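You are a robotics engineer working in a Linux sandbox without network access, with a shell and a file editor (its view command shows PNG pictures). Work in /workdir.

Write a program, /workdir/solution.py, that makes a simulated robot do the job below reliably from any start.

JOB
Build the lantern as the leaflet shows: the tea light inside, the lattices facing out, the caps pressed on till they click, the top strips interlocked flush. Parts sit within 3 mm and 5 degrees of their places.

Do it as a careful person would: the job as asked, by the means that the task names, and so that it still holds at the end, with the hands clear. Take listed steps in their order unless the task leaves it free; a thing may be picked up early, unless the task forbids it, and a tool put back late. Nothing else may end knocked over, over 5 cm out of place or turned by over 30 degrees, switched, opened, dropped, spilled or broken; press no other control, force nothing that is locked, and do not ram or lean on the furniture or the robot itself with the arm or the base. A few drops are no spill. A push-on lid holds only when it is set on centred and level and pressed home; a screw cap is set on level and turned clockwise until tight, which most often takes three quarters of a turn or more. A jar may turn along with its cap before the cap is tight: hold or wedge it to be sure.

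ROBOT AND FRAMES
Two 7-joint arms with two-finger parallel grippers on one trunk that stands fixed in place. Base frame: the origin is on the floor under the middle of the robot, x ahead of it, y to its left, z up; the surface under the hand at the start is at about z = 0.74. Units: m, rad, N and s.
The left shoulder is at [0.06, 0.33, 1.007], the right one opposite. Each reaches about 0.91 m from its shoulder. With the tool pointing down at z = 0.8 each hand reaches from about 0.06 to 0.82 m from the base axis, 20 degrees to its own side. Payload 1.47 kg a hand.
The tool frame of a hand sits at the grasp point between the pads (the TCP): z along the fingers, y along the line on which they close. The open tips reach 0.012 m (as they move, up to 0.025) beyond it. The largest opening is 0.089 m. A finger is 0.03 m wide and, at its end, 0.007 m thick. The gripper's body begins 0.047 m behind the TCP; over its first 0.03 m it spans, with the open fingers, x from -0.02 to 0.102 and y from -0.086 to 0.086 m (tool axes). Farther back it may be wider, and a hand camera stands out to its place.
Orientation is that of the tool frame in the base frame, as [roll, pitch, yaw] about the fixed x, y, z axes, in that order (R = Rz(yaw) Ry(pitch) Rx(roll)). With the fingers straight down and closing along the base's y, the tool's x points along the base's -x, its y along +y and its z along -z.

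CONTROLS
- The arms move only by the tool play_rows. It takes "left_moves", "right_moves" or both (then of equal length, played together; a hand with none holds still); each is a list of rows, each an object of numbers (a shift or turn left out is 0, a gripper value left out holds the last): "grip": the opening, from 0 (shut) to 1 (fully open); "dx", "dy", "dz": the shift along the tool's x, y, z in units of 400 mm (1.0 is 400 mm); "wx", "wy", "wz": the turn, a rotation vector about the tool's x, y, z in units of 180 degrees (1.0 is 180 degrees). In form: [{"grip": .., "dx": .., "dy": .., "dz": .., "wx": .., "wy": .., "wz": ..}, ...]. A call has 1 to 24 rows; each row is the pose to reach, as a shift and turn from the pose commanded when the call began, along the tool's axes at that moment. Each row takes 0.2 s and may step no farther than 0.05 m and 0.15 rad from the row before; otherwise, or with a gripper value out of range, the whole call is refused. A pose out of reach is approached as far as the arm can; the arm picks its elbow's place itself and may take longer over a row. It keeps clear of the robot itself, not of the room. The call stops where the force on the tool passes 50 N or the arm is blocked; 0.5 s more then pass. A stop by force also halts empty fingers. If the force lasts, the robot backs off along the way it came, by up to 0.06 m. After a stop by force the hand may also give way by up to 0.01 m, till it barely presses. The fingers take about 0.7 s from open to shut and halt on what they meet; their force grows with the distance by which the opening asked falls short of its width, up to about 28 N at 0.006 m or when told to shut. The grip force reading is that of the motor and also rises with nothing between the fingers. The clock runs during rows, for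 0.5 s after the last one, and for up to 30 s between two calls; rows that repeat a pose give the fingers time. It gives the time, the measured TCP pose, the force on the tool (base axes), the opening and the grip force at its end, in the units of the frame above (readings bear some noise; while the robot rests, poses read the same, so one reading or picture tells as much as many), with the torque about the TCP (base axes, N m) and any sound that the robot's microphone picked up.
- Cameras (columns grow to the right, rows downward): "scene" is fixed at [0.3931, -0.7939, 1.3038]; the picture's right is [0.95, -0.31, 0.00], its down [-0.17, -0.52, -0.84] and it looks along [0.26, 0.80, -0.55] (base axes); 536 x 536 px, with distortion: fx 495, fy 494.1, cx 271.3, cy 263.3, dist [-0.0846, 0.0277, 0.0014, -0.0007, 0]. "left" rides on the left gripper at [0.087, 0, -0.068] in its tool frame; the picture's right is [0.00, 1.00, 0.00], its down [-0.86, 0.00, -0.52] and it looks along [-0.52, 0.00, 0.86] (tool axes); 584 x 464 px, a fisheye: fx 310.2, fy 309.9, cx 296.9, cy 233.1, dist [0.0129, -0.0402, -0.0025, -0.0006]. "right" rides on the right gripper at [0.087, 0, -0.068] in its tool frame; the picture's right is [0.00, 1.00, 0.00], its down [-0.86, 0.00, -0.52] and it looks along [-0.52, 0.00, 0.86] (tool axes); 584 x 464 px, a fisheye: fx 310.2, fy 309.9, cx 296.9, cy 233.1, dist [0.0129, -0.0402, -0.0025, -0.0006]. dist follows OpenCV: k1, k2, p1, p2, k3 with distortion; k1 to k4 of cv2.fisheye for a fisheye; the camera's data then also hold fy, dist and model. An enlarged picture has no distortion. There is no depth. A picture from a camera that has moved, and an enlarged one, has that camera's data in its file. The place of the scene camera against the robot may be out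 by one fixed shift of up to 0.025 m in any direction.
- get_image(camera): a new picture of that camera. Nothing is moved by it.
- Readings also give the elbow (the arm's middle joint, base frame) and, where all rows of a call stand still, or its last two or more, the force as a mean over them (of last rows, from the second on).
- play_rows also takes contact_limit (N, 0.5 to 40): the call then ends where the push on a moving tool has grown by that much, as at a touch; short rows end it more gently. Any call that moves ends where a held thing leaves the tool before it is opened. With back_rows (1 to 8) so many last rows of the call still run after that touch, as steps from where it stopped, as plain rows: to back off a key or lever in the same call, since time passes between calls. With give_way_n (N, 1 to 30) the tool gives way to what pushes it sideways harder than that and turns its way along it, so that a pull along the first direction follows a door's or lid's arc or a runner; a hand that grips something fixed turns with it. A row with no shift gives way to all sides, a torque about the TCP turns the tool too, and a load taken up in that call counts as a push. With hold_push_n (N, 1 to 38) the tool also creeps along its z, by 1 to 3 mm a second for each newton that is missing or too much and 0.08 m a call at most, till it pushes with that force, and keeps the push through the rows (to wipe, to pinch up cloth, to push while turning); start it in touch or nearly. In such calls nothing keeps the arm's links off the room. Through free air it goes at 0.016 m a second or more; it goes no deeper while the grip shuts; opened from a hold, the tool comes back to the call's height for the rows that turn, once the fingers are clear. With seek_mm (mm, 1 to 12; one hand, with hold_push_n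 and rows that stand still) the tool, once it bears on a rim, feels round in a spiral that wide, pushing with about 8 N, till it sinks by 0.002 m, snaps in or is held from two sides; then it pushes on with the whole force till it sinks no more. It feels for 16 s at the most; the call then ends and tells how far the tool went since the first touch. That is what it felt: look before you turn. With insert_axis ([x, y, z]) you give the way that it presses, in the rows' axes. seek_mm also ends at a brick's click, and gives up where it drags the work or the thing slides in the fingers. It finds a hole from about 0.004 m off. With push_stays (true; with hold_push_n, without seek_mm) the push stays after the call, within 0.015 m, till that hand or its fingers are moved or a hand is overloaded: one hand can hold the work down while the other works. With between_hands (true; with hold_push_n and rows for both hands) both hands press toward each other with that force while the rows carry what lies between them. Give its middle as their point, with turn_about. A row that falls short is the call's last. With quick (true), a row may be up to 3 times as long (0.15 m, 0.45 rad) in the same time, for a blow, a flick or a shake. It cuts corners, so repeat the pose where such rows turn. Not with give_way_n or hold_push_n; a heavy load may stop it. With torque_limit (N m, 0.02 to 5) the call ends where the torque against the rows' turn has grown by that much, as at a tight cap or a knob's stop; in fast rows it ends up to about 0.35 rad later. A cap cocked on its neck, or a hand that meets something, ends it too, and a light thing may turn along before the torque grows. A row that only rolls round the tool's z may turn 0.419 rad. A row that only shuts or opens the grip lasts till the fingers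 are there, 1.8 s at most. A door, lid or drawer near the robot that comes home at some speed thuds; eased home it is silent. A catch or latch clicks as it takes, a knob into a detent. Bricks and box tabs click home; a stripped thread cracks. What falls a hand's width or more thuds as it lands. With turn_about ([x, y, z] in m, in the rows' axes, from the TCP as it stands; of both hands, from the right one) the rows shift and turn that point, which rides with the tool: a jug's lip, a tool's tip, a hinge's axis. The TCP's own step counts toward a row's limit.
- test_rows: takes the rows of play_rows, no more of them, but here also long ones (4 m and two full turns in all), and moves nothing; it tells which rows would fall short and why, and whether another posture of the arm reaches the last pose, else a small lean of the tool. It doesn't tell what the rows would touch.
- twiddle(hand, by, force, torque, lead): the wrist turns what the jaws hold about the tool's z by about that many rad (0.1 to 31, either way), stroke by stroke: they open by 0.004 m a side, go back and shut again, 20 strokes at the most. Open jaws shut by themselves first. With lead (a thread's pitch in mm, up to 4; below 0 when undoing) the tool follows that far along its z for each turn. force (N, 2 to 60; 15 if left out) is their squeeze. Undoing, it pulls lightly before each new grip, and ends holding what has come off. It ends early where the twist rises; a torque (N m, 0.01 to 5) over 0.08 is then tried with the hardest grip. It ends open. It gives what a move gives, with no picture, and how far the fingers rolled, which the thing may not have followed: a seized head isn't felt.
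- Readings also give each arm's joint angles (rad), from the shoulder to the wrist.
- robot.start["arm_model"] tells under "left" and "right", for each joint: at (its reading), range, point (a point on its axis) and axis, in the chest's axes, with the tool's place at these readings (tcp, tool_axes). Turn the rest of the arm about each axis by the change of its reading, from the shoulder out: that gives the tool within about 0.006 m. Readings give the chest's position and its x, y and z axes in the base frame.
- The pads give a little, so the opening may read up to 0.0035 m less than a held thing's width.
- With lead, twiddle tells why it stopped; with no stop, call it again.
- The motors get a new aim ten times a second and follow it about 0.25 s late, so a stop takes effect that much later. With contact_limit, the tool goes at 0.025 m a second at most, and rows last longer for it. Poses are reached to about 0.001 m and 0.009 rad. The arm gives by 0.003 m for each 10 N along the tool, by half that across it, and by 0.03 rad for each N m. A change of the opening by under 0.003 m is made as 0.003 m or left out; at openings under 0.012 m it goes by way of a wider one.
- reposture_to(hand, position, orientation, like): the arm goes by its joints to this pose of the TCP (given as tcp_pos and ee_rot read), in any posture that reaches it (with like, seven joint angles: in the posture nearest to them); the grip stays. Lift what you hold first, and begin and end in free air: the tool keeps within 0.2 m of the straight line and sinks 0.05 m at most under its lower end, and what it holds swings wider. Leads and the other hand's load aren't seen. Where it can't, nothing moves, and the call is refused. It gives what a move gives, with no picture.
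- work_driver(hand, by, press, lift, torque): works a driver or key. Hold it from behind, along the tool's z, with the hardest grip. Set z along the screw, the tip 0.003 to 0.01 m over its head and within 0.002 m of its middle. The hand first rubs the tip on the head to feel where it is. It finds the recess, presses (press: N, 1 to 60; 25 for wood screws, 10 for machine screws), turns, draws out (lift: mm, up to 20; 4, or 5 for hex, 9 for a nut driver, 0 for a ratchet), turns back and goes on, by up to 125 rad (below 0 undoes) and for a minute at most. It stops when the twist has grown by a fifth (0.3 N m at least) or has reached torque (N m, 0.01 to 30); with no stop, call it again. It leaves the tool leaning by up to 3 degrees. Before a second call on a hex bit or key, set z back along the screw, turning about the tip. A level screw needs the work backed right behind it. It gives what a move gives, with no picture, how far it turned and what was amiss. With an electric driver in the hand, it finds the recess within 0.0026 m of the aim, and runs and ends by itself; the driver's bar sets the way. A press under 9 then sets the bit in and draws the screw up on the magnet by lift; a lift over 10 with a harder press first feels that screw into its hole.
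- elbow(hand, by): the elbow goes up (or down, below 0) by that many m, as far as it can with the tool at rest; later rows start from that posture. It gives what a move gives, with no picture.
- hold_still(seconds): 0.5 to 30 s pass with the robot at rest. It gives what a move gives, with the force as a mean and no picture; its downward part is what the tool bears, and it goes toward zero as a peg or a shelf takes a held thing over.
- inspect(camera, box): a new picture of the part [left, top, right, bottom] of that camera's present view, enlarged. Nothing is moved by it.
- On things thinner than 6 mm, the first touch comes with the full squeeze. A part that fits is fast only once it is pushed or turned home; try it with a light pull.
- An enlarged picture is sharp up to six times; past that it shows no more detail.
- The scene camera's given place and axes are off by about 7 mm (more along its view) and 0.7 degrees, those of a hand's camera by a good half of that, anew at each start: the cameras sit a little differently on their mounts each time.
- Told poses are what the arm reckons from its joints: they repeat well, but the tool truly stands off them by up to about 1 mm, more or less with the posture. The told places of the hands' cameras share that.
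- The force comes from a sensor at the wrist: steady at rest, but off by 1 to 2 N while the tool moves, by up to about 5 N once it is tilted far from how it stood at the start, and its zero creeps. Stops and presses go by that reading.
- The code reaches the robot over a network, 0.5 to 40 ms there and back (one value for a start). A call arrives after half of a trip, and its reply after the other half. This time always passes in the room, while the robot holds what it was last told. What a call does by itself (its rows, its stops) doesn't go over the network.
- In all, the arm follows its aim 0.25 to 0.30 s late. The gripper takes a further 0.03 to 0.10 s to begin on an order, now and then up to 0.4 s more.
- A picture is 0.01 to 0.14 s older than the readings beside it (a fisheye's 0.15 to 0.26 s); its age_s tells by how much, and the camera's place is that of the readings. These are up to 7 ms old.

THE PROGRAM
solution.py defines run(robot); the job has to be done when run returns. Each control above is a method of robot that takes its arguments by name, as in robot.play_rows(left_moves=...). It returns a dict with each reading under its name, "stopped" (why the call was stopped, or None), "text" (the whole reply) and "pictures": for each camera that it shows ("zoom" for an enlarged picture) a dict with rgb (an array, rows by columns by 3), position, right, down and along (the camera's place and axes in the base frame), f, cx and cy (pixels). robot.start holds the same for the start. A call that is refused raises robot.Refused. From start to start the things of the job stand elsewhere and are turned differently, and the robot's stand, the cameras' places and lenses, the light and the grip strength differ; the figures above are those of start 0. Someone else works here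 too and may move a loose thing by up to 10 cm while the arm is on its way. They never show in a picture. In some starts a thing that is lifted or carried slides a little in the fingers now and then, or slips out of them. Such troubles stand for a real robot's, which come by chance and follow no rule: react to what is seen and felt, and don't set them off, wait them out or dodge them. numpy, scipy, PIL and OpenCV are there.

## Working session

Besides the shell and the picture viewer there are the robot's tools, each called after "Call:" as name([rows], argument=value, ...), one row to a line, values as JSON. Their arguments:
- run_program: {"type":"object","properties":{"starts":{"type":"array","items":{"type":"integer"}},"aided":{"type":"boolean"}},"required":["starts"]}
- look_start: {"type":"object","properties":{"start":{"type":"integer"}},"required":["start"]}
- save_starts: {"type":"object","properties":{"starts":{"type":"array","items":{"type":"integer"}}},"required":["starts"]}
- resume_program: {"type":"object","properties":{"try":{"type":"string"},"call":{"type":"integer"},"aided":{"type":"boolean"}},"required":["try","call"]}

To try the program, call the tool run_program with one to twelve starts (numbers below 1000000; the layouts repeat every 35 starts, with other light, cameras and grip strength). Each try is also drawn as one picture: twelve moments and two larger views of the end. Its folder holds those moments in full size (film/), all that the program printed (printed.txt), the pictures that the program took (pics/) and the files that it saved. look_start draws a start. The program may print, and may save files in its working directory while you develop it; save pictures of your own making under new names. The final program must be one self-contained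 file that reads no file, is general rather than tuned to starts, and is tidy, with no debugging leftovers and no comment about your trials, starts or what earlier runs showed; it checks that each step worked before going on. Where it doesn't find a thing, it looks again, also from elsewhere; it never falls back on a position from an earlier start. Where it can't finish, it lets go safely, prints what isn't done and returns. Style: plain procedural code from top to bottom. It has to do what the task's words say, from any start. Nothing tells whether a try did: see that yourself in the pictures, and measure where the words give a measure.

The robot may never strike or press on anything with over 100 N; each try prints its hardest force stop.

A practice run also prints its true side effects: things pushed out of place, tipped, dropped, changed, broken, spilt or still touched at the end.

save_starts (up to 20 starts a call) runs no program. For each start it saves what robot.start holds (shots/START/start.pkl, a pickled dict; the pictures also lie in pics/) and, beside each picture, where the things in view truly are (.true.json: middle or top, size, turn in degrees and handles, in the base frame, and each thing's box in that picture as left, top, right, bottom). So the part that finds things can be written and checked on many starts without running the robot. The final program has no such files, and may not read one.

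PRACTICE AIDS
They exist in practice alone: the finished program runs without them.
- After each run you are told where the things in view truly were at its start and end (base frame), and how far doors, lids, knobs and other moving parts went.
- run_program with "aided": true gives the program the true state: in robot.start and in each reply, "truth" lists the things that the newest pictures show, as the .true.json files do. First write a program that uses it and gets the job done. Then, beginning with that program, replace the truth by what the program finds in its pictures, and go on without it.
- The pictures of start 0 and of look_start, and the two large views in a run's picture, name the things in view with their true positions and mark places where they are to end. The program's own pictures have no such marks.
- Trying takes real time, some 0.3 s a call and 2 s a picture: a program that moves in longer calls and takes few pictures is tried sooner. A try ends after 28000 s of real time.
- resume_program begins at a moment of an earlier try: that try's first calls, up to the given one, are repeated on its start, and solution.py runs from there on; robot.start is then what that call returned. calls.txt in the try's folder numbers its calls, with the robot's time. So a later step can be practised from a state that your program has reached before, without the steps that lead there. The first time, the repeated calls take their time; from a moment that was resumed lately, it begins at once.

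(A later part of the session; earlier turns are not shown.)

```bash
cd /workdir && wc -l src/*.py && cat tmp/build.sh && cat src/c_fit.py src/e_map.py
```

```text
    74 src/a_geom.py
   140 src/b_shapes.py
   175 src/c_fit.py
   103 src/d_arm.py
    73 src/e_map.py
   121 src/f_find.py
   172 src/g_move.py
   238 src/h_look.py
   188 src/i_plan.py
   486 src/j_work.py
   350 src/k_lost.py
   254 src/l_right.py
   105 src/z_run.py
  2479 total
#!/bin/bash
# usage: build.sh [extra files appended]
cd /workdir; cat src/*.py "$@" > solution.py; python3 -c "import ast;ast.parse(open('solution.py').read())"


# ---------------------------------------------------------------- fitting a shape to a picture

def told_camera(picture):
    axes = np.c_[picture["right"], picture["down"], picture["along"]]
    return pose(picture["position"], Rotation.from_matrix(axes).as_matrix())


def pixels(picture, local):
    """Where points, given in the camera's axes, show in the picture."""
    x, y, z = local[..., 0], local[..., 1], local[..., 2]
    if picture.get("model") == "fisheye":
        radius = np.hypot(x, y) + 1e-9
        angle = np.minimum(np.arctan2(radius, z), 1.2)
        scale = angle * (1 + sum(k * angle ** (2 * i + 2) for i, k in enumerate(picture["dist"]))) / radius
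    else:
        scale = 1 / np.maximum(z, 1e-3)
    return np.stack([picture["cx"] + picture["f"] * x * scale,
                     picture["cy"] + picture.get("fy", picture["f"]) * y * scale], axis=-1)


def project(picture, points):
    return pixels(picture, apply(inverse(picture["camera"]), points))


def inside(picture, uv, border=3):
    rows, columns = picture["rgb"].shape[:2]
    return (uv[..., 0] > border) & (uv[..., 0] < columns - border) & (uv[..., 1] > border) & (uv[..., 1] < rows - border)


def ray_hits(eye, rays, T, half):
    """After how many of their lengths the rays from the eye enter the box (infinite if they miss it)."""
    origin, rays = (eye - T[:3, 3]) @ T[:3, :3], rays @ T[:3, :3] + 1e-12
    a, b = (-half - origin) / rays, (half - origin) / rays
    enter, leave = np.minimum(a, b).max(axis=-1), np.maximum(a, b).min(axis=-1)
    return np.where((enter < leave) & (leave > 0), enter, np.inf)


def hidden(eye, points, boxes):
    """Which of the points lie behind one of the boxes, seen from the eye."""
    result = np.zeros(len(points), bool)
    for T, half in boxes:
        result |= ray_hits(eye, points - eye, T, half) < 1
    return result


def visible_edges(picture, form, T, screens):
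    """The shape's edge points that show in the picture: places (own axes), pixel normals and weights."""
    eye = apply(inverse(T), picture["camera"][:3, 3])
    a, b, tangents, rounding = form["normals_a"], form["normals_b"], form["tangents"], form["rounding"][:, None]
    sight = unit(eye - form["points"])
    facing_a, facing_b, bend = (a * sight).sum(1), (b * sight).sum(1), (a * b).sum(1)
    contour = (facing_a > 0) != (facing_b > 0)
    crease = (facing_a > 0) & (facing_b > 0) & (bend < 0.6)
    across = np.cross(tangents, sight)
    outward = unit(across) * np.sign((across * (a + b)).sum(1))[:, None]
    points = form["points"] + rounding * (np.where(contour[:, None], outward, unit(a + b)) - (a + b) / (1 + bend[:, None]))
    keep = np.flatnonzero((contour | crease) & (np.linalg.norm(across, axis=1) > 0.15))
    keep = keep[inside(picture, project(picture, apply(T, points[keep])))]
    keep = keep[~hidden(eye, points[keep], placed(np.eye(4), form["boxes"], -0.75 * MM) + placed(inverse(T), screens))]
    along = project(picture, apply(T, points[keep] + tangents[keep] * MM)) - project(picture, apply(T, points[keep]))
    weights = form["weights"] * np.linalg.norm(across, axis=1) * np.where(contour, 1.0, 0.6)
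    return points[keep], unit(along[:, ::-1] * (1, -1)), weights[keep]


def edge_strength(gradient, brightness):
    contrast = gradient / (brightness + 25)
    return contrast ** 2 / (contrast ** 2 + 0.035 ** 2)


def edge_maps(picture):
    """How strong an edge runs through each pixel, for eight directions, blurred widely and narrowly."""
    if "edge_maps" not in picture:
        image = cv2.GaussianBlur(picture["rgb"].astype(np.float32), (0, 0), 1.1)
        gx, gy = cv2.Sobel(image, -1, 1, 0, scale=1 / 8), cv2.Sobel(image, -1, 0, 1, scale=1 / 8)
        xx, xy, yy = (gx * gx).mean(2), (gx * gy).mean(2), (gy * gy).mean(2)
        strength = edge_strength(np.sqrt(xx + yy) / 1.5, image.mean(2))
        maps = []
        for angle in np.arange(8) * np.pi / 8:
            c, s = float(np.cos(angle)), float(np.sin(angle))
            maps.append(strength * ((c * c * xx + 2 * c * s * xy + s * s * yy) / (xx + yy + 1e-6)) ** 4)
        picture["edge_maps"] = [np.array([cv2.GaussianBlur(m, (0, 0), blur) for m in maps]) for blur in (3.5, 1.2)]
    return picture["edge_maps"]


def edge_values(picture, sharp, uv, normals):
    """What the widely (0) or narrowly (1) blurred maps say of edges with these normals at these pixels."""
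    maps = edge_maps(picture)[sharp]
    directions = np.round(np.arctan2(normals[:, 1], normals[:, 0]) * 8 / np.pi).astype(int) % 8
    at = np.clip(np.round(uv).astype(int), 0, np.array(maps.shape[:0:-1]) - 1)
    return maps[directions, at[..., 1], at[..., 0]] * inside(picture, uv)


def edge_slopes(picture, points, normals, pivot):
    """By how many pixels each edge point moves along its normal for a unit shift or turn in the axes of pivot."""
    local = apply(inverse(pivot), points)
    uv = project(picture, points)
    return np.array([dot(project(picture, apply(pivot @ from_vector(d), local)) - uv, normals) for d in np.eye(6) * 1e-5]).T / 1e-5


def telling(slopes, weights, spread):
    """Weights (their sum is 1) that give the few edges which alone fix some direction their due."""
    scaled = slopes * spread * np.sqrt(weights)[:, None] / 8
    leverage = dot(scaled @ np.linalg.inv(scaled.T @ scaled + np.eye(6)), scaled)
    return (weights / weights.sum() + leverage / leverage.sum()) / 2


def search_pose(picture, form, T, pivot, spread, screens):
    """The best match among many poses round T; spread is their deviation in the axes of pivot."""
    points, normals, weights = visible_edges(picture, form, T, screens)
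    if len(points) < 8:
        return T
    weights = telling(edge_slopes(picture, apply(T, points), normals, pivot), weights, spread)
    some, counts = np.unique(np.searchsorted(np.cumsum(weights), (np.arange(260) + 0.5) / 260), return_counts=True)
    points = apply(inverse(pivot) @ T, points[some])
    to_camera = inverse(picture["camera"]) @ pivot

    def best(draws, sharp, count):
        moves = draws * spread
        moved = points @ Rotation.from_rotvec(moves[:, 3:]).as_matrix().transpose(0, 2, 1) + moves[:, None, :3]
        scores = edge_values(picture, sharp, pixels(picture, apply(to_camera, moved)), normals[some]) @ counts
        return draws[np.argsort(-scores * (1 - 0.005 * dot(draws, draws)))[:count]]

    random = np.random.default_rng(0)
    draws = best(random.normal(size=(5000, 6)) * random.uniform(0.3, 1.3, (5000, 1)), 0, 60)
    for scale, sharp, count in ((0.3, 0, 40), (0.15, 1, 25), (0.06, 1, 10), (0.03, 1, 1)):
        draws = best(np.r_[draws, np.repeat(draws, 30, axis=0) + scale * random.normal(size=(30 * len(draws), 6))], sharp, count)
    return pivot @ from_vector(draws[0] * spread) @ inverse(pivot) @ T


def edge_peaks(picture, uv, normals):
    """The edges that cross each point's normal: their offsets in pixels and their strengths."""
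    steps = np.arange(-8, 8.1, 0.5)
    image = cv2.GaussianBlur(picture["rgb"].astype(np.float32), (0, 0), 0.7)
    profile = 0
    for side in (-2, -1, 0, 1, 2):
        at = (uv + side * normals[:, ::-1] * (1, -1))[:, None] + steps[:, None] * normals[:, None]
        profile += cv2.remap(image, at.astype(np.float32), None, cv2.INTER_CUBIC, borderMode=cv2.BORDER_REPLICATE) / 5
    slope = np.sqrt(((profile[:, 3:] - profile[:, :-3]) ** 2).mean(2)) / 1.5
    before, here, after = slope[:, :-2], slope[:, 1:-1], slope[:, 2:]
    peak = (here > before) & (here >= after)
    offsets = steps[2:-3] + 0.25 + peak * 0.25 * (after - before) / (2 * here - before - after + 1e-9)
    strengths = edge_strength(here, profile[:, 2:-3].mean(2)) * peak
    return offsets, strengths * np.sqrt(here / (here.max(axis=1, keepdims=True) + 1e-9))


def edges_found(picture, points, normals):
    """For each edge point, how surely the picture shows an edge there (0 to 1)."""
    offsets, strengths = edge_peaks(picture, project(picture, points), normals)
    return np.minimum((strengths * (abs(offsets) < 1.6)).max(axis=1) / 0.4, 1)


def fit_shape(picture, form, guess, spread, screens=(), pivot=None, search=True):
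    """Move a shape onto its edges in the picture. Returns its pose and the share of its edges that were found.
    spread: how far off the guess may be, in mm and degrees, in its own axes or those of pivot."""
    pivot = guess if pivot is None else pivot
    spread = np.array(spread) * ([MM] * 3 + [DEG] * 3)
    T = search_pose(picture, form, guess, pivot, spread, screens) if search else guess
    for widths in ((2.5, 2.0, 1.6, 1.3), (1.6, 1.3, 1.0, 1.0), (1.0, 0.9, 0.8, 0.8)):
        points, normals, weights = visible_edges(picture, form, T, screens)
        if len(points) < 8:
            return T, 0.0
        slopes = edge_slopes(picture, apply(T, points), normals, pivot)
        offsets, strengths = edge_peaks(picture, project(picture, apply(T, points)), normals)
        so_far, step = to_vector(inverse(pivot) @ T @ inverse(guess) @ pivot), np.zeros(6)
        for width in widths:
            pull = strengths * np.exp(-0.5 * ((offsets - (slopes @ step)[:, None]) / width) ** 2)
            total = pull.sum(1)
            trust = weights * total / (total + 0.15) / (2.0 * width) ** 2
            aims = (pull * offsets).sum(1) / (total + 1e-9)
            step = np.linalg.solve(slopes.T @ (slopes * trust[:, None]) + np.diag(spread ** -2),
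                                   slopes.T @ (trust * aims) - so_far / spread ** 2)
        T = from_vector(to_vector(pivot @ from_vector(step) @ inverse(pivot) @ T))
    return T, edges_found(picture, apply(T, points), normals) @ telling(slopes, weights, spread)


# ---------------------------------------------------------------- the table, seen from above

MAP_CORNER, MAP_STEP, MAP_SIZE = np.array([0.2, -0.75]), 2 * MM, (450, 800)


def map_points(z, every=1):
    """The places of the map's cells; rows go along x, columns along y."""
    cells = np.moveaxis(np.mgrid[:MAP_SIZE[0]:every, :MAP_SIZE[1]:every], 0, -1)
    return np.dstack([MAP_CORNER + cells * MAP_STEP, np.full(cells.shape[:2], z)])


def tints(picture):
    """Per pixel: how much redder it is than the green table top, how surely it shows that top (above 0: it does),
    and how much bluer and brighter it is."""
    if "tints" not in picture:
        image = cv2.GaussianBlur(picture["rgb"].astype(np.float32), (0, 0), 0.8)
        logs = np.log(image + 8)
        red, blue, bright = logs[..., 0] - logs[..., 1], logs[..., 2] - logs[..., 1], logs[..., 1]
        lit = (image[..., 1] > 36) & (image[..., 0] < 245)
        green = lit & (red < -0.04) & (blue < -0.03) & (red + blue < -0.15)
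        if green.mean() > 0.02:
            cell["green"] = [np.median(tint[green]) for tint in (red, blue, bright)]
        red, blue, bright = (tint - usual for tint, usual in zip((red, blue, bright), cell["green"]))
        bare = np.minimum(0.065 - 0.5 * (red + blue), 0.19 - red)
        picture["tints"] = np.dstack([red, np.where(lit, bare, -0.05), blue, bright]).astype(np.float32)
    return picture["tints"]


def from_above(picture, image, points, outside):
    uv = project(picture, points).astype(np.float32)
    return cv2.remap(image, uv, None, cv2.INTER_LINEAR, borderMode=cv2.BORDER_CONSTANT, borderValue=(outside,) * 3)


def calibrate(pictures, table):
    """Find how a hand's camera really sits on its mount, and the table's height: they are right
    when the mottle of the table top agrees between all the pictures."""
    count = len(pictures)
    prior = np.zeros((6 * count + 1,) * 2)
    prior[:-1, :-1] = (np.kron(np.ones((count, count)), np.diag([4 * MM] * 3 + [0.007] * 3) ** 2)
                       + np.kron(np.eye(count), np.diag([0.3 * MM] * 3 + [0.001] * 3) ** 2))
    prior[-1, -1] = (10 * MM) ** 2
    state = np.zeros(6 * count + 1)
    for blur in (3.0, 3.0, 2.0, 2.0, 1.2, 1.2, 1.0, 1.0):
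        points = map_points(table + state[-1], 2)
        mottles, weights = [], []
        for k, picture in enumerate(pictures):
            picture["camera"] = told_camera(picture) @ from_vector(state[6 * k:6 * k + 6])
            red, bare = np.moveaxis(from_above(picture, cv2.GaussianBlur(tints(picture)[..., :2], (0, 0), 1), points, -1), -1, 0)
            steep = unit(picture["camera"][:3, 3] - points)[..., 2] > 0.55
            good = ndimage.binary_erosion((bare > 0.015) & steep, iterations=2).astype(float)
            fine, coarse = (ndimage.gaussian_filter(red * good, s) / (ndimage.gaussian_filter(good, s) + 1e-6) for s in (blur, 3 * blur))
            mottles.append(fine - coarse)
            weights.append(ndimage.binary_erosion(good, iterations=int(2 * blur) + 1))
        mottles, weights = np.array(mottles), np.array(weights, float)
        shares = weights / np.maximum(weights.sum(0), 1)
        slope_x, slope_y = ((shares * g).sum(0) for g in np.gradient(mottles, 2 * MAP_STEP, axis=(1, 2)))
        errors = (mottles - (shares * mottles).sum(0)) * weights
        normal, gradient, mean = np.zeros_like(prior), np.zeros_like(state), np.zeros((*slope_x.shape, len(state)), np.float32)
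        for k, picture in enumerate(pictures):
            rays, axes = points - picture["camera"][:3, 3], picture["camera"][:3, :3]
            slope = np.dstack([slope_x, slope_y, -(slope_x * rays[..., 0] + slope_y * rays[..., 1]) / rays[..., 2]])
            change = np.dstack([-slope @ axes, -np.cross(rays, slope) @ axes, slope[..., 2]]) * weights[k][..., None]
            own = np.r_[6 * k:6 * k + 6, len(state) - 1]
            normal[np.ix_(own, own)] += np.tensordot(change, change, ((0, 1), (0, 1)))
            gradient[own] += np.tensordot(errors[k], change, 2)
            mean[..., own] += change * np.sqrt(shares[k])[..., None]
        mean = mean.reshape(-1, len(state)).astype(float)
        variance = 10 * blur ** 2 * (errors ** 2).sum() / weights.sum()
        state -= np.linalg.solve((normal - mean.T @ mean) / variance + np.linalg.inv(prior),
                                 gradient / variance + np.linalg.solve(prior, state))
    return from_vector(state[:-1].reshape(count, 6).mean(0)), table + state[-1]
```

```bash
cd /workdir && cat src/h_look.py src/k_lost.py
```

```text
# ---------------------------------------------------------------- looking

# Where the left hand surveys the table from: x, y, z, yaw in degrees, lean along x and y. The right hand mirrors them.
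SURVEY = [(0.38, 0.54, 1.10, 0, 0.55, 0), (0.58, 0.56, 1.06, 100, 0.1, 0), (0.68, 0.46, 1.10, 0, 0.55, 0),
          (0.60, 0.30, 1.08, 80, 0.3, 0.35), (0.66, 0.18, 1.10, 0, 0.55, 0), (0.52, 0.14, 1.06, -100, 0, 0),
          (0.42, 0.16, 1.10, -100, 0, -0.5), (0.45, 0.33, 1.06, 0, -0.1, 0)]
KIT = {"base": 1, "light": 1, "post": 4, "panel": 4, "frame": 1, "cap": 4, "lower strip": 4}


def begin(robot):
    start = robot.start
    cell.update(robot=robot, reading=start, table=0.74, parts=[], fixtures=[], held={}, snaps=0, surveys=0, green=(-0.2, -0.1, 4.8),
                missed={hand: [] for hand in HANDS}, shoulder={}, mount={}, camera_fix={}, command={}, lens=start["pictures"], top=box(250, 1350, -1500, 1500, 640, 740))
    for hand in HANDS:
        cell["shoulder"][hand] = np.array(start["chest position"]) + start["arm_model"][hand]["point"][0]
        cell["command"][hand] = tool(hand)
    for hand in HANDS:
        centre_wrist(hand)
        play(hand, between(hand, cell["command"][hand], PARKED[hand]), FULL_OPENING)


def centre_wrist(hand):
    """Rise clear of the table and roll the tool to the middle of the last joint's range."""
    model = cell["robot"].start["arm_model"][hand]
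    roll = -cell["reading"][hand + "_joint angles"][6] * np.sign(np.dot(model["axis"][6], model["tool_axes"][2]))
    start = cell["command"][hand]
    rise = max(0.0, 1.09 - start[2, 3])
    play(hand, [shifted(start, UP * rise * f) for f in np.linspace(0.2, 1, 5)]
         + [shifted(start, UP * rise) @ level(0, 0, 0, roll * f) for f in np.linspace(0, 1, 16)[1:]])


def survey():
    """Picture the whole table with both hands, each time from other places, and set their cameras right by these pictures."""
    pictures, tables = [], []
    wander = np.random.default_rng(cell["surveys"]).uniform(-1, 1, 3) * (0.02, 0.03, 15) * (cell["surveys"] > 0)
    cell["surveys"] += 1
    for hand, side in (("right", -1), ("left", 1)):
        own, mounts = [], []
        for x, y, z, yaw, lean_x, lean_y in np.array(SURVEY) + (wander[0], wander[1], 0, wander[2], 0, 0):
            travel(hand, aim((x, 0.065 + side * (y - 0.065), z), np.pi + side * yaw * DEG, (lean_x, side * lean_y)), FULL_OPENING)
            own.append(call("get_image", camera=hand)["pictures"][hand])
            own[-1]["screens"] = finger_screens(tool(hand), opening(hand))
            mounts.append(to_vector(inverse(tool(hand)) @ told_camera(own[-1])))
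        cell["mount"][hand] = from_vector(np.mean(mounts, axis=0))
        cell["camera_fix"][hand], table = calibrate(own, cell["table"])
        pictures += own
        tables.append(table)
    if not cell["parts"]:
        cell["table"] = np.mean(tables)
    return pictures


def take_stock():
    """List what stands on the table."""
    pictures = survey()
    cell["parts"], cell["fixtures"] = find_things(pictures)
    missing = [kind for kind, count in KIT.items() for _ in range(count - len(of_kind(kind)))]
    if missing and (cell["surveys"] < 3 or not all(of_kind(kind) for kind in KIT)):
        raise Trouble("not seen: " + ", ".join(missing))
    cell["colours"] = cell["backdrop"] = learn_colours(pictures)
    for strip in of_kind("lower strip"):
        tell_notches(strip, pictures)
    for post in of_kind("post"):
        tell_grooves(post, pictures)
    faces = [np.concatenate([roughness(panel, side, pictures) for panel in of_kind("panel")]) for side in (-1, 1)]
    cell["roughness"] = np.mean([values.mean() for values in faces if len(values)])
    for panel in of_kind("panel"):
        tell_lattice(panel, pictures)
    cell["parts"] += [dict(kind=kind, pose=the_base()["pose"], lost=True) for kind in missing]


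def finger_screens(T, width):
    """The pieces of a hand that stand in its own camera's view."""
    boxes = gripper_boxes(width)
    return placed(T, boxes[:1] + boxes[6:], 0.8 * MM)


def corners(boxes):
    signs = np.array(list(itertools.product((-1, 1), repeat=3)))
    return np.concatenate([apply(T, signs * half) for T, half in boxes])


def look(hand, points):
    """A picture from the hand's camera as it stands, enlarged as far as these points allow."""
    lens = cell["lens"][hand]
    told, fix = tool(hand) @ cell["mount"][hand], cell["camera_fix"][hand]
    local = apply(inverse(told @ fix), points)
    uv, size = pixels(lens, local), np.array(lens["rgb"].shape[1::-1])
    spare = np.minimum(lens["f"] * 0.01 / np.linalg.norm(local, axis=1)[:, None], 30)
    low, high = np.maximum((uv - spare).min(axis=0), 0), np.minimum((uv + spare).max(axis=0), size)
    half = max((high - low).max() / 2, 70)
    if half > 200:
        picture = call("get_image", camera=hand)["pictures"][hand]
    else:
        middle = np.clip((low + high) / 2, half, size - half)
        picture = call("inspect", camera=hand, box=np.r_[middle - half, middle + half].astype(int).tolist())["pictures"]["zoom"]
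    told[:3, 3] = picture["position"]
    picture["camera"] = told @ fix @ inverse(told) @ told_camera(picture)
    picture["tool"] = told @ inverse(cell["mount"][hand])
    picture["screens"] = finger_screens(picture["tool"], opening(hand))
    return picture


def screens_for(picture, *parts):
    """All that may hide some of these parts."""
    close = [other for other in cell["parts"] if not other.get("lost") and not any(other is part for part in parts)
             and np.linalg.norm(other["pose"][:2, 3] - parts[0]["pose"][:2, 3]) < 0.25]
    return picture.get("screens", []) + [B for other in close for B in solid(other)] + cell["fixtures"]


def best_fit(picture, form, guess, spread, screens, pivot=None):
    """Fit a shape near the guess, and search ever more widely as long as it matches badly. Returns its pose and match."""
    T, match = fit_shape(picture, form, guess, spread, screens, pivot, search=False)
    for scale, good in ((1, 0.97), (2.5, 0.8)):
        if match < good:
            other, other_match = fit_shape(picture, form, guess, scale * np.array(spread), screens, pivot)
            if other_match > match + 0.02 * scale:
                T, match = other, other_match
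    trace(picture, form, screens, guess, T, match, pivot)
    return T, match


def better_fit(picture, form, T, match, guesses, spread, screens, pivot=None):
    """The pose and match given, unless a fit from one of the other guesses is clearly better."""
    for guess in guesses:
        other, other_match = fit_shape(picture, form, guess, spread, screens, pivot)
        if other_match > match + 0.04:
            T, match = other, other_match
    trace(picture, form, screens, guesses[0], T, match, pivot)
    return T, match


def trace(*a):
    pass


def showing(part, pictures):
    """The pictures that have the part in view, the nearest first."""
    middle = corners(solid(part)).mean(0)
    return sorted((picture for picture in pictures if inside(picture, project(picture, middle), 40)),
                  key=lambda picture: np.linalg.norm(picture["camera"][:3, 3] - middle))


def tell_notches(part, pictures):
    """Weigh up whether a strip's notches face up or down. Returns whether that changed the belief."""
    if not part["kind"].endswith("strip"):
        return False
    for picture in showing(part, pictures)[:6]:
        screens = screens_for(picture, part)
        T, _ = fit_shape(picture, SHAPES[part["kind"]], part["pose"], (1.5, 1.5, 0.5, 0.2, 0.2, 1), screens, search=False)
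        for kind, sign in (("lower strip", 1), ("upper strip", -1)):
            tried, _ = fit_shape(picture, SHAPES[kind], T, (0.7, 0.7, 0.3, 0.1, 0.1, 0.3), screens, search=False)
            points, normals, weights = visible_edges(picture, SHAPES[kind], tried, screens)
            if len(points):
                part["notches"] = part.get("notches", 0) + sign * (edges_found(picture, apply(tried, points), normals) - 0.6) @ weights
    before, part["kind"] = part["kind"], "lower strip" if part.get("notches", 0) >= 0 else "upper strip"
    print("  side", part["kind"], round(part.get("notches", 0)))
    return part["kind"] != before


def groove_votes(post, picture):
    """For each face of the post: above 0 if the picture shows a dark groove along it, below 0 if it shows none."""
    screens, eye, votes = screens_for(picture, post), picture["camera"][:3, 3], np.zeros(4)
    T, _ = fit_shape(picture, SHAPES["post"], post["pose"], (1.5, 1.5, 0.5, 0.2, 0.2, 1), screens, search=False)
    grey = np.log(picture["rgb"].astype(np.float32).mean(2) + 8)
    z, y = np.mgrid[120:18:-2.0, -8:8.1:0.5]
    for k in range(4):
        face = T @ level(0, 0, 0, k * np.pi / 2)
        points = apply(face, np.dstack([np.full_like(y, 11), y, z]) * MM)
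        uv, sight = project(picture, points), unit(eye - points[25, 16]) @ face[:3, :3]
        rows = (inside(picture, uv) & ~hidden(eye, points.reshape(-1, 3), screens).reshape(y.shape)).all(axis=1)
        if sight[0] > max(0.1, 0.58 * abs(sight[1])) and rows.sum() >= 12:
            profile = np.median(from_above(picture, grey, points, 0)[rows], axis=0)
            darker = min(profile[:7].mean(), profile[-7:].mean()) - profile[9:-9].min()
            width = abs(np.linalg.det([uv[25, -1] - uv[25, 0], unit(uv[30, 16] - uv[20, 16])]))
            votes[k] = np.clip((darker - 0.21) / 0.1, -1 if width > 9 else 0, 2)
    return votes


def tell_grooves(post, pictures):
    """Find which way a post's grooves face; where the pictures leave a doubt, look at the faces in question."""
    votes = sum((groove_votes(post, picture) for picture in showing(post, pictures)), np.zeros(4))
    for attempt in range(4):
        margins = votes[:2] - votes[2:]
        print("  grooves", votes)
        if abs(margins).min() >= 1.9:
            break
        face = np.argmin(abs(margins))
        outward = post["pose"][:3, :3] @ turn(UP * (face * np.pi / 2 + 0.5 * (-1) ** attempt))[:, 0]
        outward *= np.sign(3 * outward[2] + (-outward[0] if attempt < 2 else outward[0]))
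        hand = view_from(apply(post["pose"], UP * 0.08), 0.24, -outward - UP * 0.9)
        votes += 2 * groove_votes(post, look(hand, corners(solid(post))))
    post["pose"] = post["pose"] @ level(0, 0, 0, np.argmax(votes + np.roll(votes, -1)) * np.pi / 2)
    print("  post", np.argmax(votes + np.roll(votes, -1)))


def roughness(panel, side, pictures):
    """How full of edges the pictures show points on that face of a panel."""
    points = apply(panel["pose"], np.array([(x, 3.2 * side, z) for x in range(-36, 37, 6) for z in range(24, 112, 6)]) * MM)
    values = []
    for picture in pictures:
        eye, uv = picture["camera"][:3, 3], project(picture, points)
        shown = inside(picture, uv) & (unit(eye - points) @ panel["pose"][:3, 1] * side > 0.3)
        column, row = uv[shown & ~hidden(eye, points, screens_for(picture, panel))].astype(int).T
        values.append(edge_maps(picture)[1][:, row, column].sum(0))
    return np.concatenate(values)


def tell_lattice(panel, pictures):
    """Find which side of a panel has the lattice: it is full of edges, and the paper side is smooth."""
    front, back = (roughness(panel, side, pictures) - cell["roughness"] for side in (-1, 1))
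    print("  lattice", round(front.sum()), len(front), round(back.sum()), len(back), cell["roughness"])
    if front.sum() < back.sum():
        panel["pose"] = panel["pose"] @ level(0, 0, 0, np.pi)


def view_from(point, distance, wanted, hands=HANDS):
    """Bring a camera to look at the point, as nearly along the wanted direction as the arms allow. Returns the hand."""
    options = []
    for hand in hands:
        mount = cell["mount"][hand]
        poses = np.array([aim((0, 0, 0), yaw, lean * np.array([np.cos(way), np.sin(way)]))
                          for yaw in np.arange(24) * np.pi / 12 for lean in (0.0, 0.2, 0.4, 0.6) for way in np.arange(8) * np.pi / 4])
        cameras = poses @ mount
        poses = shifted(poses, point - distance * cameras[:, :3, 2] - cameras[:, :3, 3])
        moves = np.linalg.norm(poses[:, :3] - cell["command"][hand][:3], axis=(1, 2))
        eases = ease(hand, poses)
        scores = 0.1 * np.minimum(eases, 1) - np.linalg.norm(cameras[:, :3, 2] - unit(np.array(wanted)), axis=1) - 0.05 * moves
        options += [(score, hand, T) for score, T, e in zip(scores, poses, eases) if e > 0.1]
    others = obstacles()
    screens = [B for B in others if gaps([pose(point)], [box(*[-1, 1] * 3)], [B])[0] > 0.008]
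    for _, hand, T in sorted(options, key=lambda option: -option[0]):
        if room(hand, [T], FULL_OPENING, others)[0] > 0.02 and not hidden((T @ cell["mount"][hand])[:3, 3], point[None], screens)[0]:
            travel(hand, T, FULL_OPENING)
            return hand
    raise Trouble("no place to look from")


# ---------------------------------------------------------------- finding a part that has gone astray

COLOUR_LOW, COLOUR_STEP, COLOUR_BINS = np.array([-0.3, -1.0, -2.4]), np.array([0.04, 0.04, 0.2]), (40, 40, 20)
VOXEL = 4 * MM
OTHER_STRIP = {"lower strip": "upper strip", "upper strip": "lower strip"}
STRIP_OVER = pose(UP * 16 * MM, turn((np.pi, 0, 0)))


def sight_lines(picture):
    """The directions in which every second pixel looks."""
    rows, columns = np.indices(picture["rgb"].shape[:2])[:, ::2, ::2]
    offsets = np.dstack([columns - picture["cx"], rows - picture["cy"]])
    angles = np.linspace(0, 1.2, 200)
    radii = pixels(picture, np.c_[np.sin(angles), 0 * angles, np.cos(angles)])[:, 0] - picture["cx"]
    angle = np.interp(np.linalg.norm(offsets, axis=2), radii, angles)
    return np.dstack([unit(offsets) * np.sin(angle)[..., None], np.cos(angle)]) @ picture["camera"][:3, :3].T


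def expected_view(picture):
    """What every second pixel should show, by all that is known: its distance, and a mask for each name of a thing."""
    eye, rays = picture["camera"][:3, 3], sight_lines(picture)
    depth = (cell["table"] - eye[2]) / np.minimum(rays[..., 2], -0.01)
    labels = on_table(eye + depth[..., None] * rays, 0).astype(int)
    things = [(k, [B]) for k, B in enumerate(cell["fixtures"])] + [("hand", placed(np.eye(4), picture["screens"], 0.004))]
    things += [(part["kind"].split()[-1], solid(part)) for part in cell["parts"] if not part.get("lost")]
    names = ["beyond", "table"] + list({name: None for name, _ in things})
    for name, boxes in things:
        for T, half in boxes:
            way = T[:3, 3] - eye
            cone = rays @ way > np.sqrt(way @ way - half @ half) if way @ way > half @ half else np.ones_like(depth, bool)
            hits = ray_hits(eye, rays[cone], T, half)
            labels[cone] = np.where(hits < depth[cone], names.index(name), labels[cone])
            depth[cone] = np.minimum(hits, depth[cone])
    return depth, {name: labels == k for k, name in enumerate(names) if name != "hand"}


def colour_bins(picture):
< truncated lines 278-307 >
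...al)
        shown = inside(picture, uv) & (local[..., 2] > 0.45 * np.linalg.norm(local, axis=-1))
        column, row = np.round(uv[shown] / 2).astype(int).T
        distance = np.linalg.norm(local[shown], axis=1)
        weight = counted[row, column] * (distance < depth[row, column]) * (0.3 / distance) ** 2
        total[shown] += weight * votes[row, column] * np.where(votes[row, column] < 0, 2, 1)
        count[shown] += weight
    return np.maximum((total - 0.2) / (count + 0.5), -1)


def grid(low, high, step):
    return np.stack(np.meshgrid(*(np.arange(a, b, step) for a, b in zip(low, high)), indexing="ij"), axis=-1)


def middle_of(kind):
    points = corners(SHAPES[kind]["boxes"])
    return (points.min(axis=0) + points.max(axis=0)) / 2


def size_of(kind):
    """How far a part reaches from its middle."""
    return np.linalg.norm(corners(SHAPES[kind]["boxes"]) - middle_of(kind), axis=1).max()


def body_points(kind, count=120):
    """Points spread through a part's solid, about its middle."""
    boxes, random = SHAPES[kind]["boxes"], np.random.default_rng(0)
    volumes = np.array([half.prod() for _, half in boxes])
    chosen = random.choice(len(boxes), count, p=volumes / volumes.sum())
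    return np.array([apply(boxes[k][0], boxes[k][1] * np.sin(random.uniform(-2, 2, 3))) for k in chosen]) - middle_of(kind)


def likely_spots(part, pictures):
    """The middles of the lumps of this part's colours that nothing accounts for, the likeliest first."""
    ground = map_points(cell["table"])[cell["area"]]
    points = grid(ground.min(axis=0) + UP * 0.003, ground.max(axis=0) + UP * 0.21, 1.5 * VOXEL)
    signs = evidence(part["kind"], pictures, points) * on_table(points, 0)
    labels, count = ndimage.label(signs > 0.25, np.ones((3, 3, 3)))
    index = np.arange(count) + 1
    spots = points[0, 0, 0] + 1.5 * VOXEL * np.reshape(ndimage.center_of_mass(signs, labels, index), (-1, 3))
    worth = np.sqrt(ndimage.sum(signs - 0.2, labels, index)) / (0.3 + np.linalg.norm(spots[:, :2] - part["pose"][:2, 3], axis=1))
    print("  spots", spots[np.argsort(-worth)[:3]].round(3).tolist(), np.sort(worth)[::-1][:3])
    return spots[np.argsort(-worth)]


def likely_poses(kind, pictures, spot):
    """How well a part can fill what the pictures show near the spot, and the poses that do so: different ones of any
    slant, the best first, and then the best for each way in which it can rest on the table."""
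    body, size, random = body_points(kind), size_of(kind), np.random.default_rng(0)
    step = min(VOXEL, size / 10)
    points = grid(spot - 1.5 * size - 0.02, spot + 1.5 * size + 0.02, step)
    signs = np.where(points[..., 2] < cell["table"], -1, evidence(kind, pictures, points))

    def filling(middles, turns):
        at = (middles[:, None] + body @ turns.transpose(0, 2, 1) - points[0, 0, 0]) / step
        return ndimage.map_coordinates(signs, np.moveaxis(at, -1, 0), order=1, cval=-1).mean(axis=1)

    def climb(middles, turns, shifts, swings, counts):
        scores = filling(middles, turns)
        for count, scale in zip(counts, (0.25, 0.15, 0.08, 0.04)):
            best = np.argsort(-scores)[:count]
            middles, turns, scores = middles[best], turns[best], scores[best]
            for _ in range(15):
                moved = middles + 0.6 * scale * size * random.normal(size=(count, 3)) * shifts
                turned = turn(scale * random.normal(size=(count, 3)) * swings) @ turns
                new = filling(moved, turned)
                better = new > scores
                middles[better], turns[better], scores[better] = moved[better], turned[better], new[better]
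        return [(scores[k], pose(middles[k] - turns[k] @ middle_of(kind), turns[k])) for k in np.argsort(-scores)]

    chance = np.maximum(ndimage.gaussian_filter(signs, 1).ravel(), 0) ** 2 + 1e-9
    middles = random.choice(points.reshape(-1, 3), 6000, p=chance / chance.sum())
    turns = Rotation.from_quat(random.normal(size=(6000, 4))).as_matrix()
    slanted, poses = climb(middles, turns, 1, 1, (1500, 600, 400, 300)), []
    top = slanted[0][0]
    for score, T in slanted:
        if score > top - 0.4 * max(top, 0.3) and len(poses) < 40 and all(np.linalg.norm(T[:3, 2] - other[:3, 2]) > 0.35 for other in poses):
            poses.append(T)
    for up in [UP, (1, 0, 0)] + [(0, 1, 0)] * (kind == "panel" or kind.endswith("strip")):
        rest = laid(kind, np.eye(4), np.array(up))
        lying = np.c_[middles[:1000, :2], np.full(1000, apply(rest, middle_of(kind))[2])]
        poses.append(climb(lying, turn(UP * random.uniform(0, 7, (1000, 1))) @ rest[:3, :3], 1 - UP, UP, (100, 60, 30, 20))[0][1])
    print("  filling", top.round(2), len(poses))
    return top, poses


def poses_on_base(pictures):
    """Poses in which a post may lie on the base, where its colour does not give it away: those whose edges show best."""
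    middle, found = apply(the_base()["pose"], UP * 0.022), []
    shifts = grid((-0.072, -0.072, 0), (0.073, 0.073, 0.001), 0.004).reshape(-1, 3) @ the_base()["pose"][:3, :3].T
    for yaw in np.arange(72) * 5 * DEG:
        T = shifted(resting("post", turn(UP * yaw) @ turn((0, np.pi / 2, 0)), middle[:2]), UP * 0.022)
        scores = np.zeros(len(shifts))
        for picture in pictures:
            points, normals, weights = (values[::3] for values in visible_edges(picture, SHAPES["post"], T, []))
            if len(points):
                scores += edge_values(picture, 0, project(picture, apply(T, points) + shifts[:, None]), normals) @ weights / weights.sum()
        found += [(scores[k], shifted(T, shifts[k])) for k in np.argsort(-scores)[:40]]
    poses = []
    for _, T in sorted(found, key=lambda guess: -guess[0]):
        if (len(poses) < 20 and not any(near(T, other, 0.008, 6 * DEG) for other in poses)
                and gaps([T], SHAPES["post"]["boxes"], obstacles())[0] > -0.004):
            poses.append(T)
    return poses


def turned_over(kind, T):
    """Poses that fill nearly the same room as T."""
    quarters = {"post": [(0, 0, spin) for spin in (0.25, 0.5, 0.75, 1, 2, 3)] + [(2, 0, 0)], "panel": [(0, 1, 0)], "frame": [(2, 0, 0)]}.get(kind, [(2, 0, 0)])
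    quarters += [(1, 0, 0), (-1, 0, 0)] * kind.endswith("strip")
    return [T @ pose(middle_of(kind), turn(np.array(quarter) * np.pi / 2)) @ pose(-middle_of(kind)) for quarter in quarters]


def fit_views(part, guess, pictures, search, level_only=False):
    """Fit a part that may lie in any way to several pictures in turn. Returns its pose and mean match."""
    kind, T, matches = part["kind"], guess, []
    swing = np.clip(0.12 / size_of(kind), 2, 8)
    spread = np.array([2, 2, 0.8, 0.15, 0.15, swing] if level_only else [2, 2, 2, swing, swing, 0.01 if kind in ROUND else swing])
    for scale, picture in itertools.product((1, 0.4), pictures):
        pivot = pose(apply(T, middle_of(kind)), None if level_only else T[:3, :3])
        T, match = fit_shape(picture, SHAPES[kind], T, scale * spread, screens_for(picture, part), pivot, search and scale == 1)
        matches.append(match)
    return T, np.mean(sorted(matches[len(pictures):])[-3:])


def best_pose(part, guesses, pictures):
    """The pose that matches the pictures best, from among the guesses, their look-alikes and the rests near them; with its
    worth. A pose counts for less if it sinks into things, floats or is another part's, and for more if it lies squarely."""
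    kind, others = part["kind"], obstacles(part)
    supports = [B for B in others if not any(B is sheet for sheet in cell["leaflet"])]
    taken = [apply(other["pose"], middle_of(other["kind"])) for other in cell["parts"]
             if other is not part and not other.get("lost") and other["kind"].split()[-1] == kind.split()[-1]]

    def worth(fit):
        T, match = fit
        sunk = cell["table"] - corners(placed(T, SHAPES[kind]["boxes"]))[:, 2].min()
        afloat = gaps([T], SHAPES[kind]["boxes"], supports)[0]
        buried = -gaps([T], SHAPES[kind]["boxes"], others)[0] * (abs(T[2, 2]) < 0.98)
        twin = any(np.linalg.norm(apply(T, middle_of(kind)) - middle) < min(0.1 * size_of(kind) + 0.002, 0.006) for middle in taken)
        return match - 40 * max(sunk - 0.003, afloat - 0.004, 0.4 * (buried - 0.006), 0) - twin + 0.05 * (settled(kind, T) is not T)

    fits = sorted((fit_views(part, T, pictures, False) for T in guesses), key=worth, reverse=True)
    fits += [fit_views(part, T, pictures, True) for T in [T for T, _ in fits[:3]] + guesses[:3]]
    rests = [nearest_rest(kind, T) for T, _ in sorted(fits, key=worth, reverse=True)[:3]]
    fits += [fit_views(part, T, pictures, True, True) for T in rests + [T for T in guesses[-3:] if settled(kind, T) is not T]]
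    best = max(fits, key=worth)
    for _ in range(3):
        before, best = best, max([best] + [fit_views(part, T, pictures, True) for T in turned_over(kind, best[0])], key=worth)
        if worth(best) < worth(before) + 0.02:
            break
    print("  fits", np.sort([worth(fit) for fit in fits])[::-1][:8], round(worth(best), 2))
    return best[0], worth(best)


def resting(kind, rotation, at=(0, 0)):
    """The pose of a part that rests on the table, turned like that, with its middle over that place."""
    lowest = (corners(SHAPES[kind]["boxes"]) @ rotation[2]).min()
    return pose(np.r_[at - (rotation @ middle_of(kind))[:2], cell["table"] - lowest], rotation)


def laid(kind, T, up):
    """The pose of a part at T that is let down on the table with this direction of its own upward."""
    up = T[:3, :3] @ up
    return resting(kind, turn(unit(np.cross(up, UP)) * np.arccos(np.clip(up[2], -1, 1))) @ T[:3, :3], apply(T, middle_of(kind))[:2])


def nearest_rest(kind, T):
    ups = np.array([UP, unit(T[2, :3] * (1, 1, 0))]) if kind in ROUND else np.r_[np.eye(3), -np.eye(3)]
    return laid(kind, T, ups[np.argmax(ups @ T[2, :3])])


def settled(kind, T):
    """T, made exact if the part lies squarely on the table."""
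    exact, points = nearest_rest(kind, T), corners(SHAPES[kind]["boxes"])
    return exact if np.linalg.norm(apply(exact, points) - apply(T, points), axis=1).max() < 2.7 * MM else T


def head_up(kind, T):
    """A panel is alike at both ends: of its two poses, the one that has the top end higher."""
    return T @ pose(2 * middle_of(kind), turn((0, np.pi, 0))) if kind == "panel" and T[2, 2] < 0 else T


def upright(part):
    return part["pose"][2, 2] > np.cos(0.3 * DEG)


def study(part, guess, surveyed=()):
    """Look from all sides at where the part may be. Returns the worth of its likeliest pose there, that pose and the pictures."""
    kind, spot, close = part["kind"], apply(guess, middle_of(part["kind"])), []
    part.update(lost=False, pose=guess)
    for way in np.arange(4) * np.pi / 2 + cell["surveys"]:
        try:
            hand = view_from(spot, 0.2 + 0.6 * size_of(kind), (0.6 * np.cos(way), 0.6 * np.sin(way), -1))
            close.append(look(hand, corners([(pose(spot), np.array([1, 1, 0.3]) * (size_of(kind) + 0.035))])))
        except Trouble as trouble:
            print("Trouble:", trouble)
    part["lost"] = True
    if len(close) < 2:
        return 0.0, part["pose"], close
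    guesses = [guess] + likely_poses(kind, close + list(surveyed), spot)[1]
    if kind == "post" and np.linalg.norm(spot - the_base()["pose"][:3, 3]) < 0.14:
        guesses[2:2] = poses_on_base(close)
    T, worth = best_pose(part, guesses, close)
    for picture in close:
        trace(picture, SHAPES[kind], screens_for(picture, part), T, T, worth, None)
    return worth, T, close


def adopt(part, worth, T, close, surveyed=()):
    """Take it that the part lies as study() has found, if that is sure enough; and tell its sides apart."""
    if worth < 0.72:
        return
    kind, T = part["kind"], head_up(part["kind"], T)
    if kind.endswith("strip") and T[2, 2] < -0.5:
        part["kind"], T = OTHER_STRIP[kind], T @ STRIP_OVER
    part.pop("notches", None)
    part.update(lost=False, pose=settled(kind, T))
    if kind == "post":
        tell_grooves(part, close)
    if kind == "panel":
        tell_lattice(part, showing(part, surveyed) or close)
    print("found", part["kind"], round(worth, 2), apply(part["pose"], middle_of(kind)).round(4).tolist(), part["pose"][2, :3], part["pose"] is T)


def examine(part):
    """Find how a part lies that has been moved; it counts as lost if it is not about where it should be."""
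    adopt(part, *study(part, part["pose"]))


def ground_cells(boxes, margin):
    """The map's cells under the boxes."""
    cells = np.zeros(MAP_SIZE, np.uint8)
    for B in boxes:
        at = np.round((corners(placed(np.eye(4), [B], margin))[:, :2] - MAP_CORNER) / MAP_STEP).astype(np.int32)
        cv2.fillConvexPoly(cells, cv2.convexHull(at[:, ::-1].copy()), 1)
    return cells > 0


def find_lantern(pictures):
    """Find the base anew by its footprint."""
    base, occupied = the_base(), occupancy(pictures, cell["table"] + 7 * MM) * cell["area"]
    loose = [B for part in cell["parts"] if not part.get("lost") and "seat" not in part for B in solid(part)]
    occupied[ground_cells(cell["fixtures"] + loose, 4 * MM) & (occupied > -0.5)] = 0
    T = take_footprint(occupied, "base", 0.55)
    if T is None:
        raise Trouble("the base is not to be found")
    turned = yaw_of(inverse(base["pose"]) @ T)
    move_lantern(T @ level(0, 0, 0, wrap(turned, np.pi / 2) - turned))
    base["lost"] = False


def find_part(part, pictures):
    """Look closely at the places where the survey's pictures show something like the part, and at the base for a post."""
    kind, last_known, findings = part["kind"], part["pose"], []
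    guesses = sorted((likely_poses(kind, pictures, spot) for spot in likely_spots(part, pictures)[:4]), key=lambda guess: -guess[0])
    guesses = [poses[0] for _, poses in guesses]
    if kind == "post":
        guesses.insert(1, shifted(resting(kind, turn((0, np.pi / 2, 0)), the_base()["pose"][:2, 3]), UP * 0.022))
    for guess in guesses:
        findings.append(study(part, guess, pictures))
        if findings[-1][0] > 0.9:
            break
    if findings:
        adopt(part, *max(findings, key=lambda finding: finding[0]), pictures)
    if part["lost"]:
        part["pose"] = last_known
        raise Trouble("the %s is not to be found" % kind)


def find_again():
    """Survey the table anew for the parts that are not where they were."""
    pictures = survey()
    for part in cell["parts"]:
        points = apply(part["pose"], body_points(part["kind"]) + middle_of(part["kind"]))[None]
        bare = np.array([from_above(picture, tints(picture)[..., 1], points, -1)[0] for picture in pictures]) > 0.03
        if "seat" not in part and (bare.sum(axis=0) >= 2).mean() > 0.4:
            part["lost"] = True
    if the_base().get("lost"):
        find_lantern(pictures)
    cell["backdrop"] = learn_colours(pictures)
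    for part in [part for part in cell["parts"] if part.get("lost")]:
        find_part(part, pictures)
```

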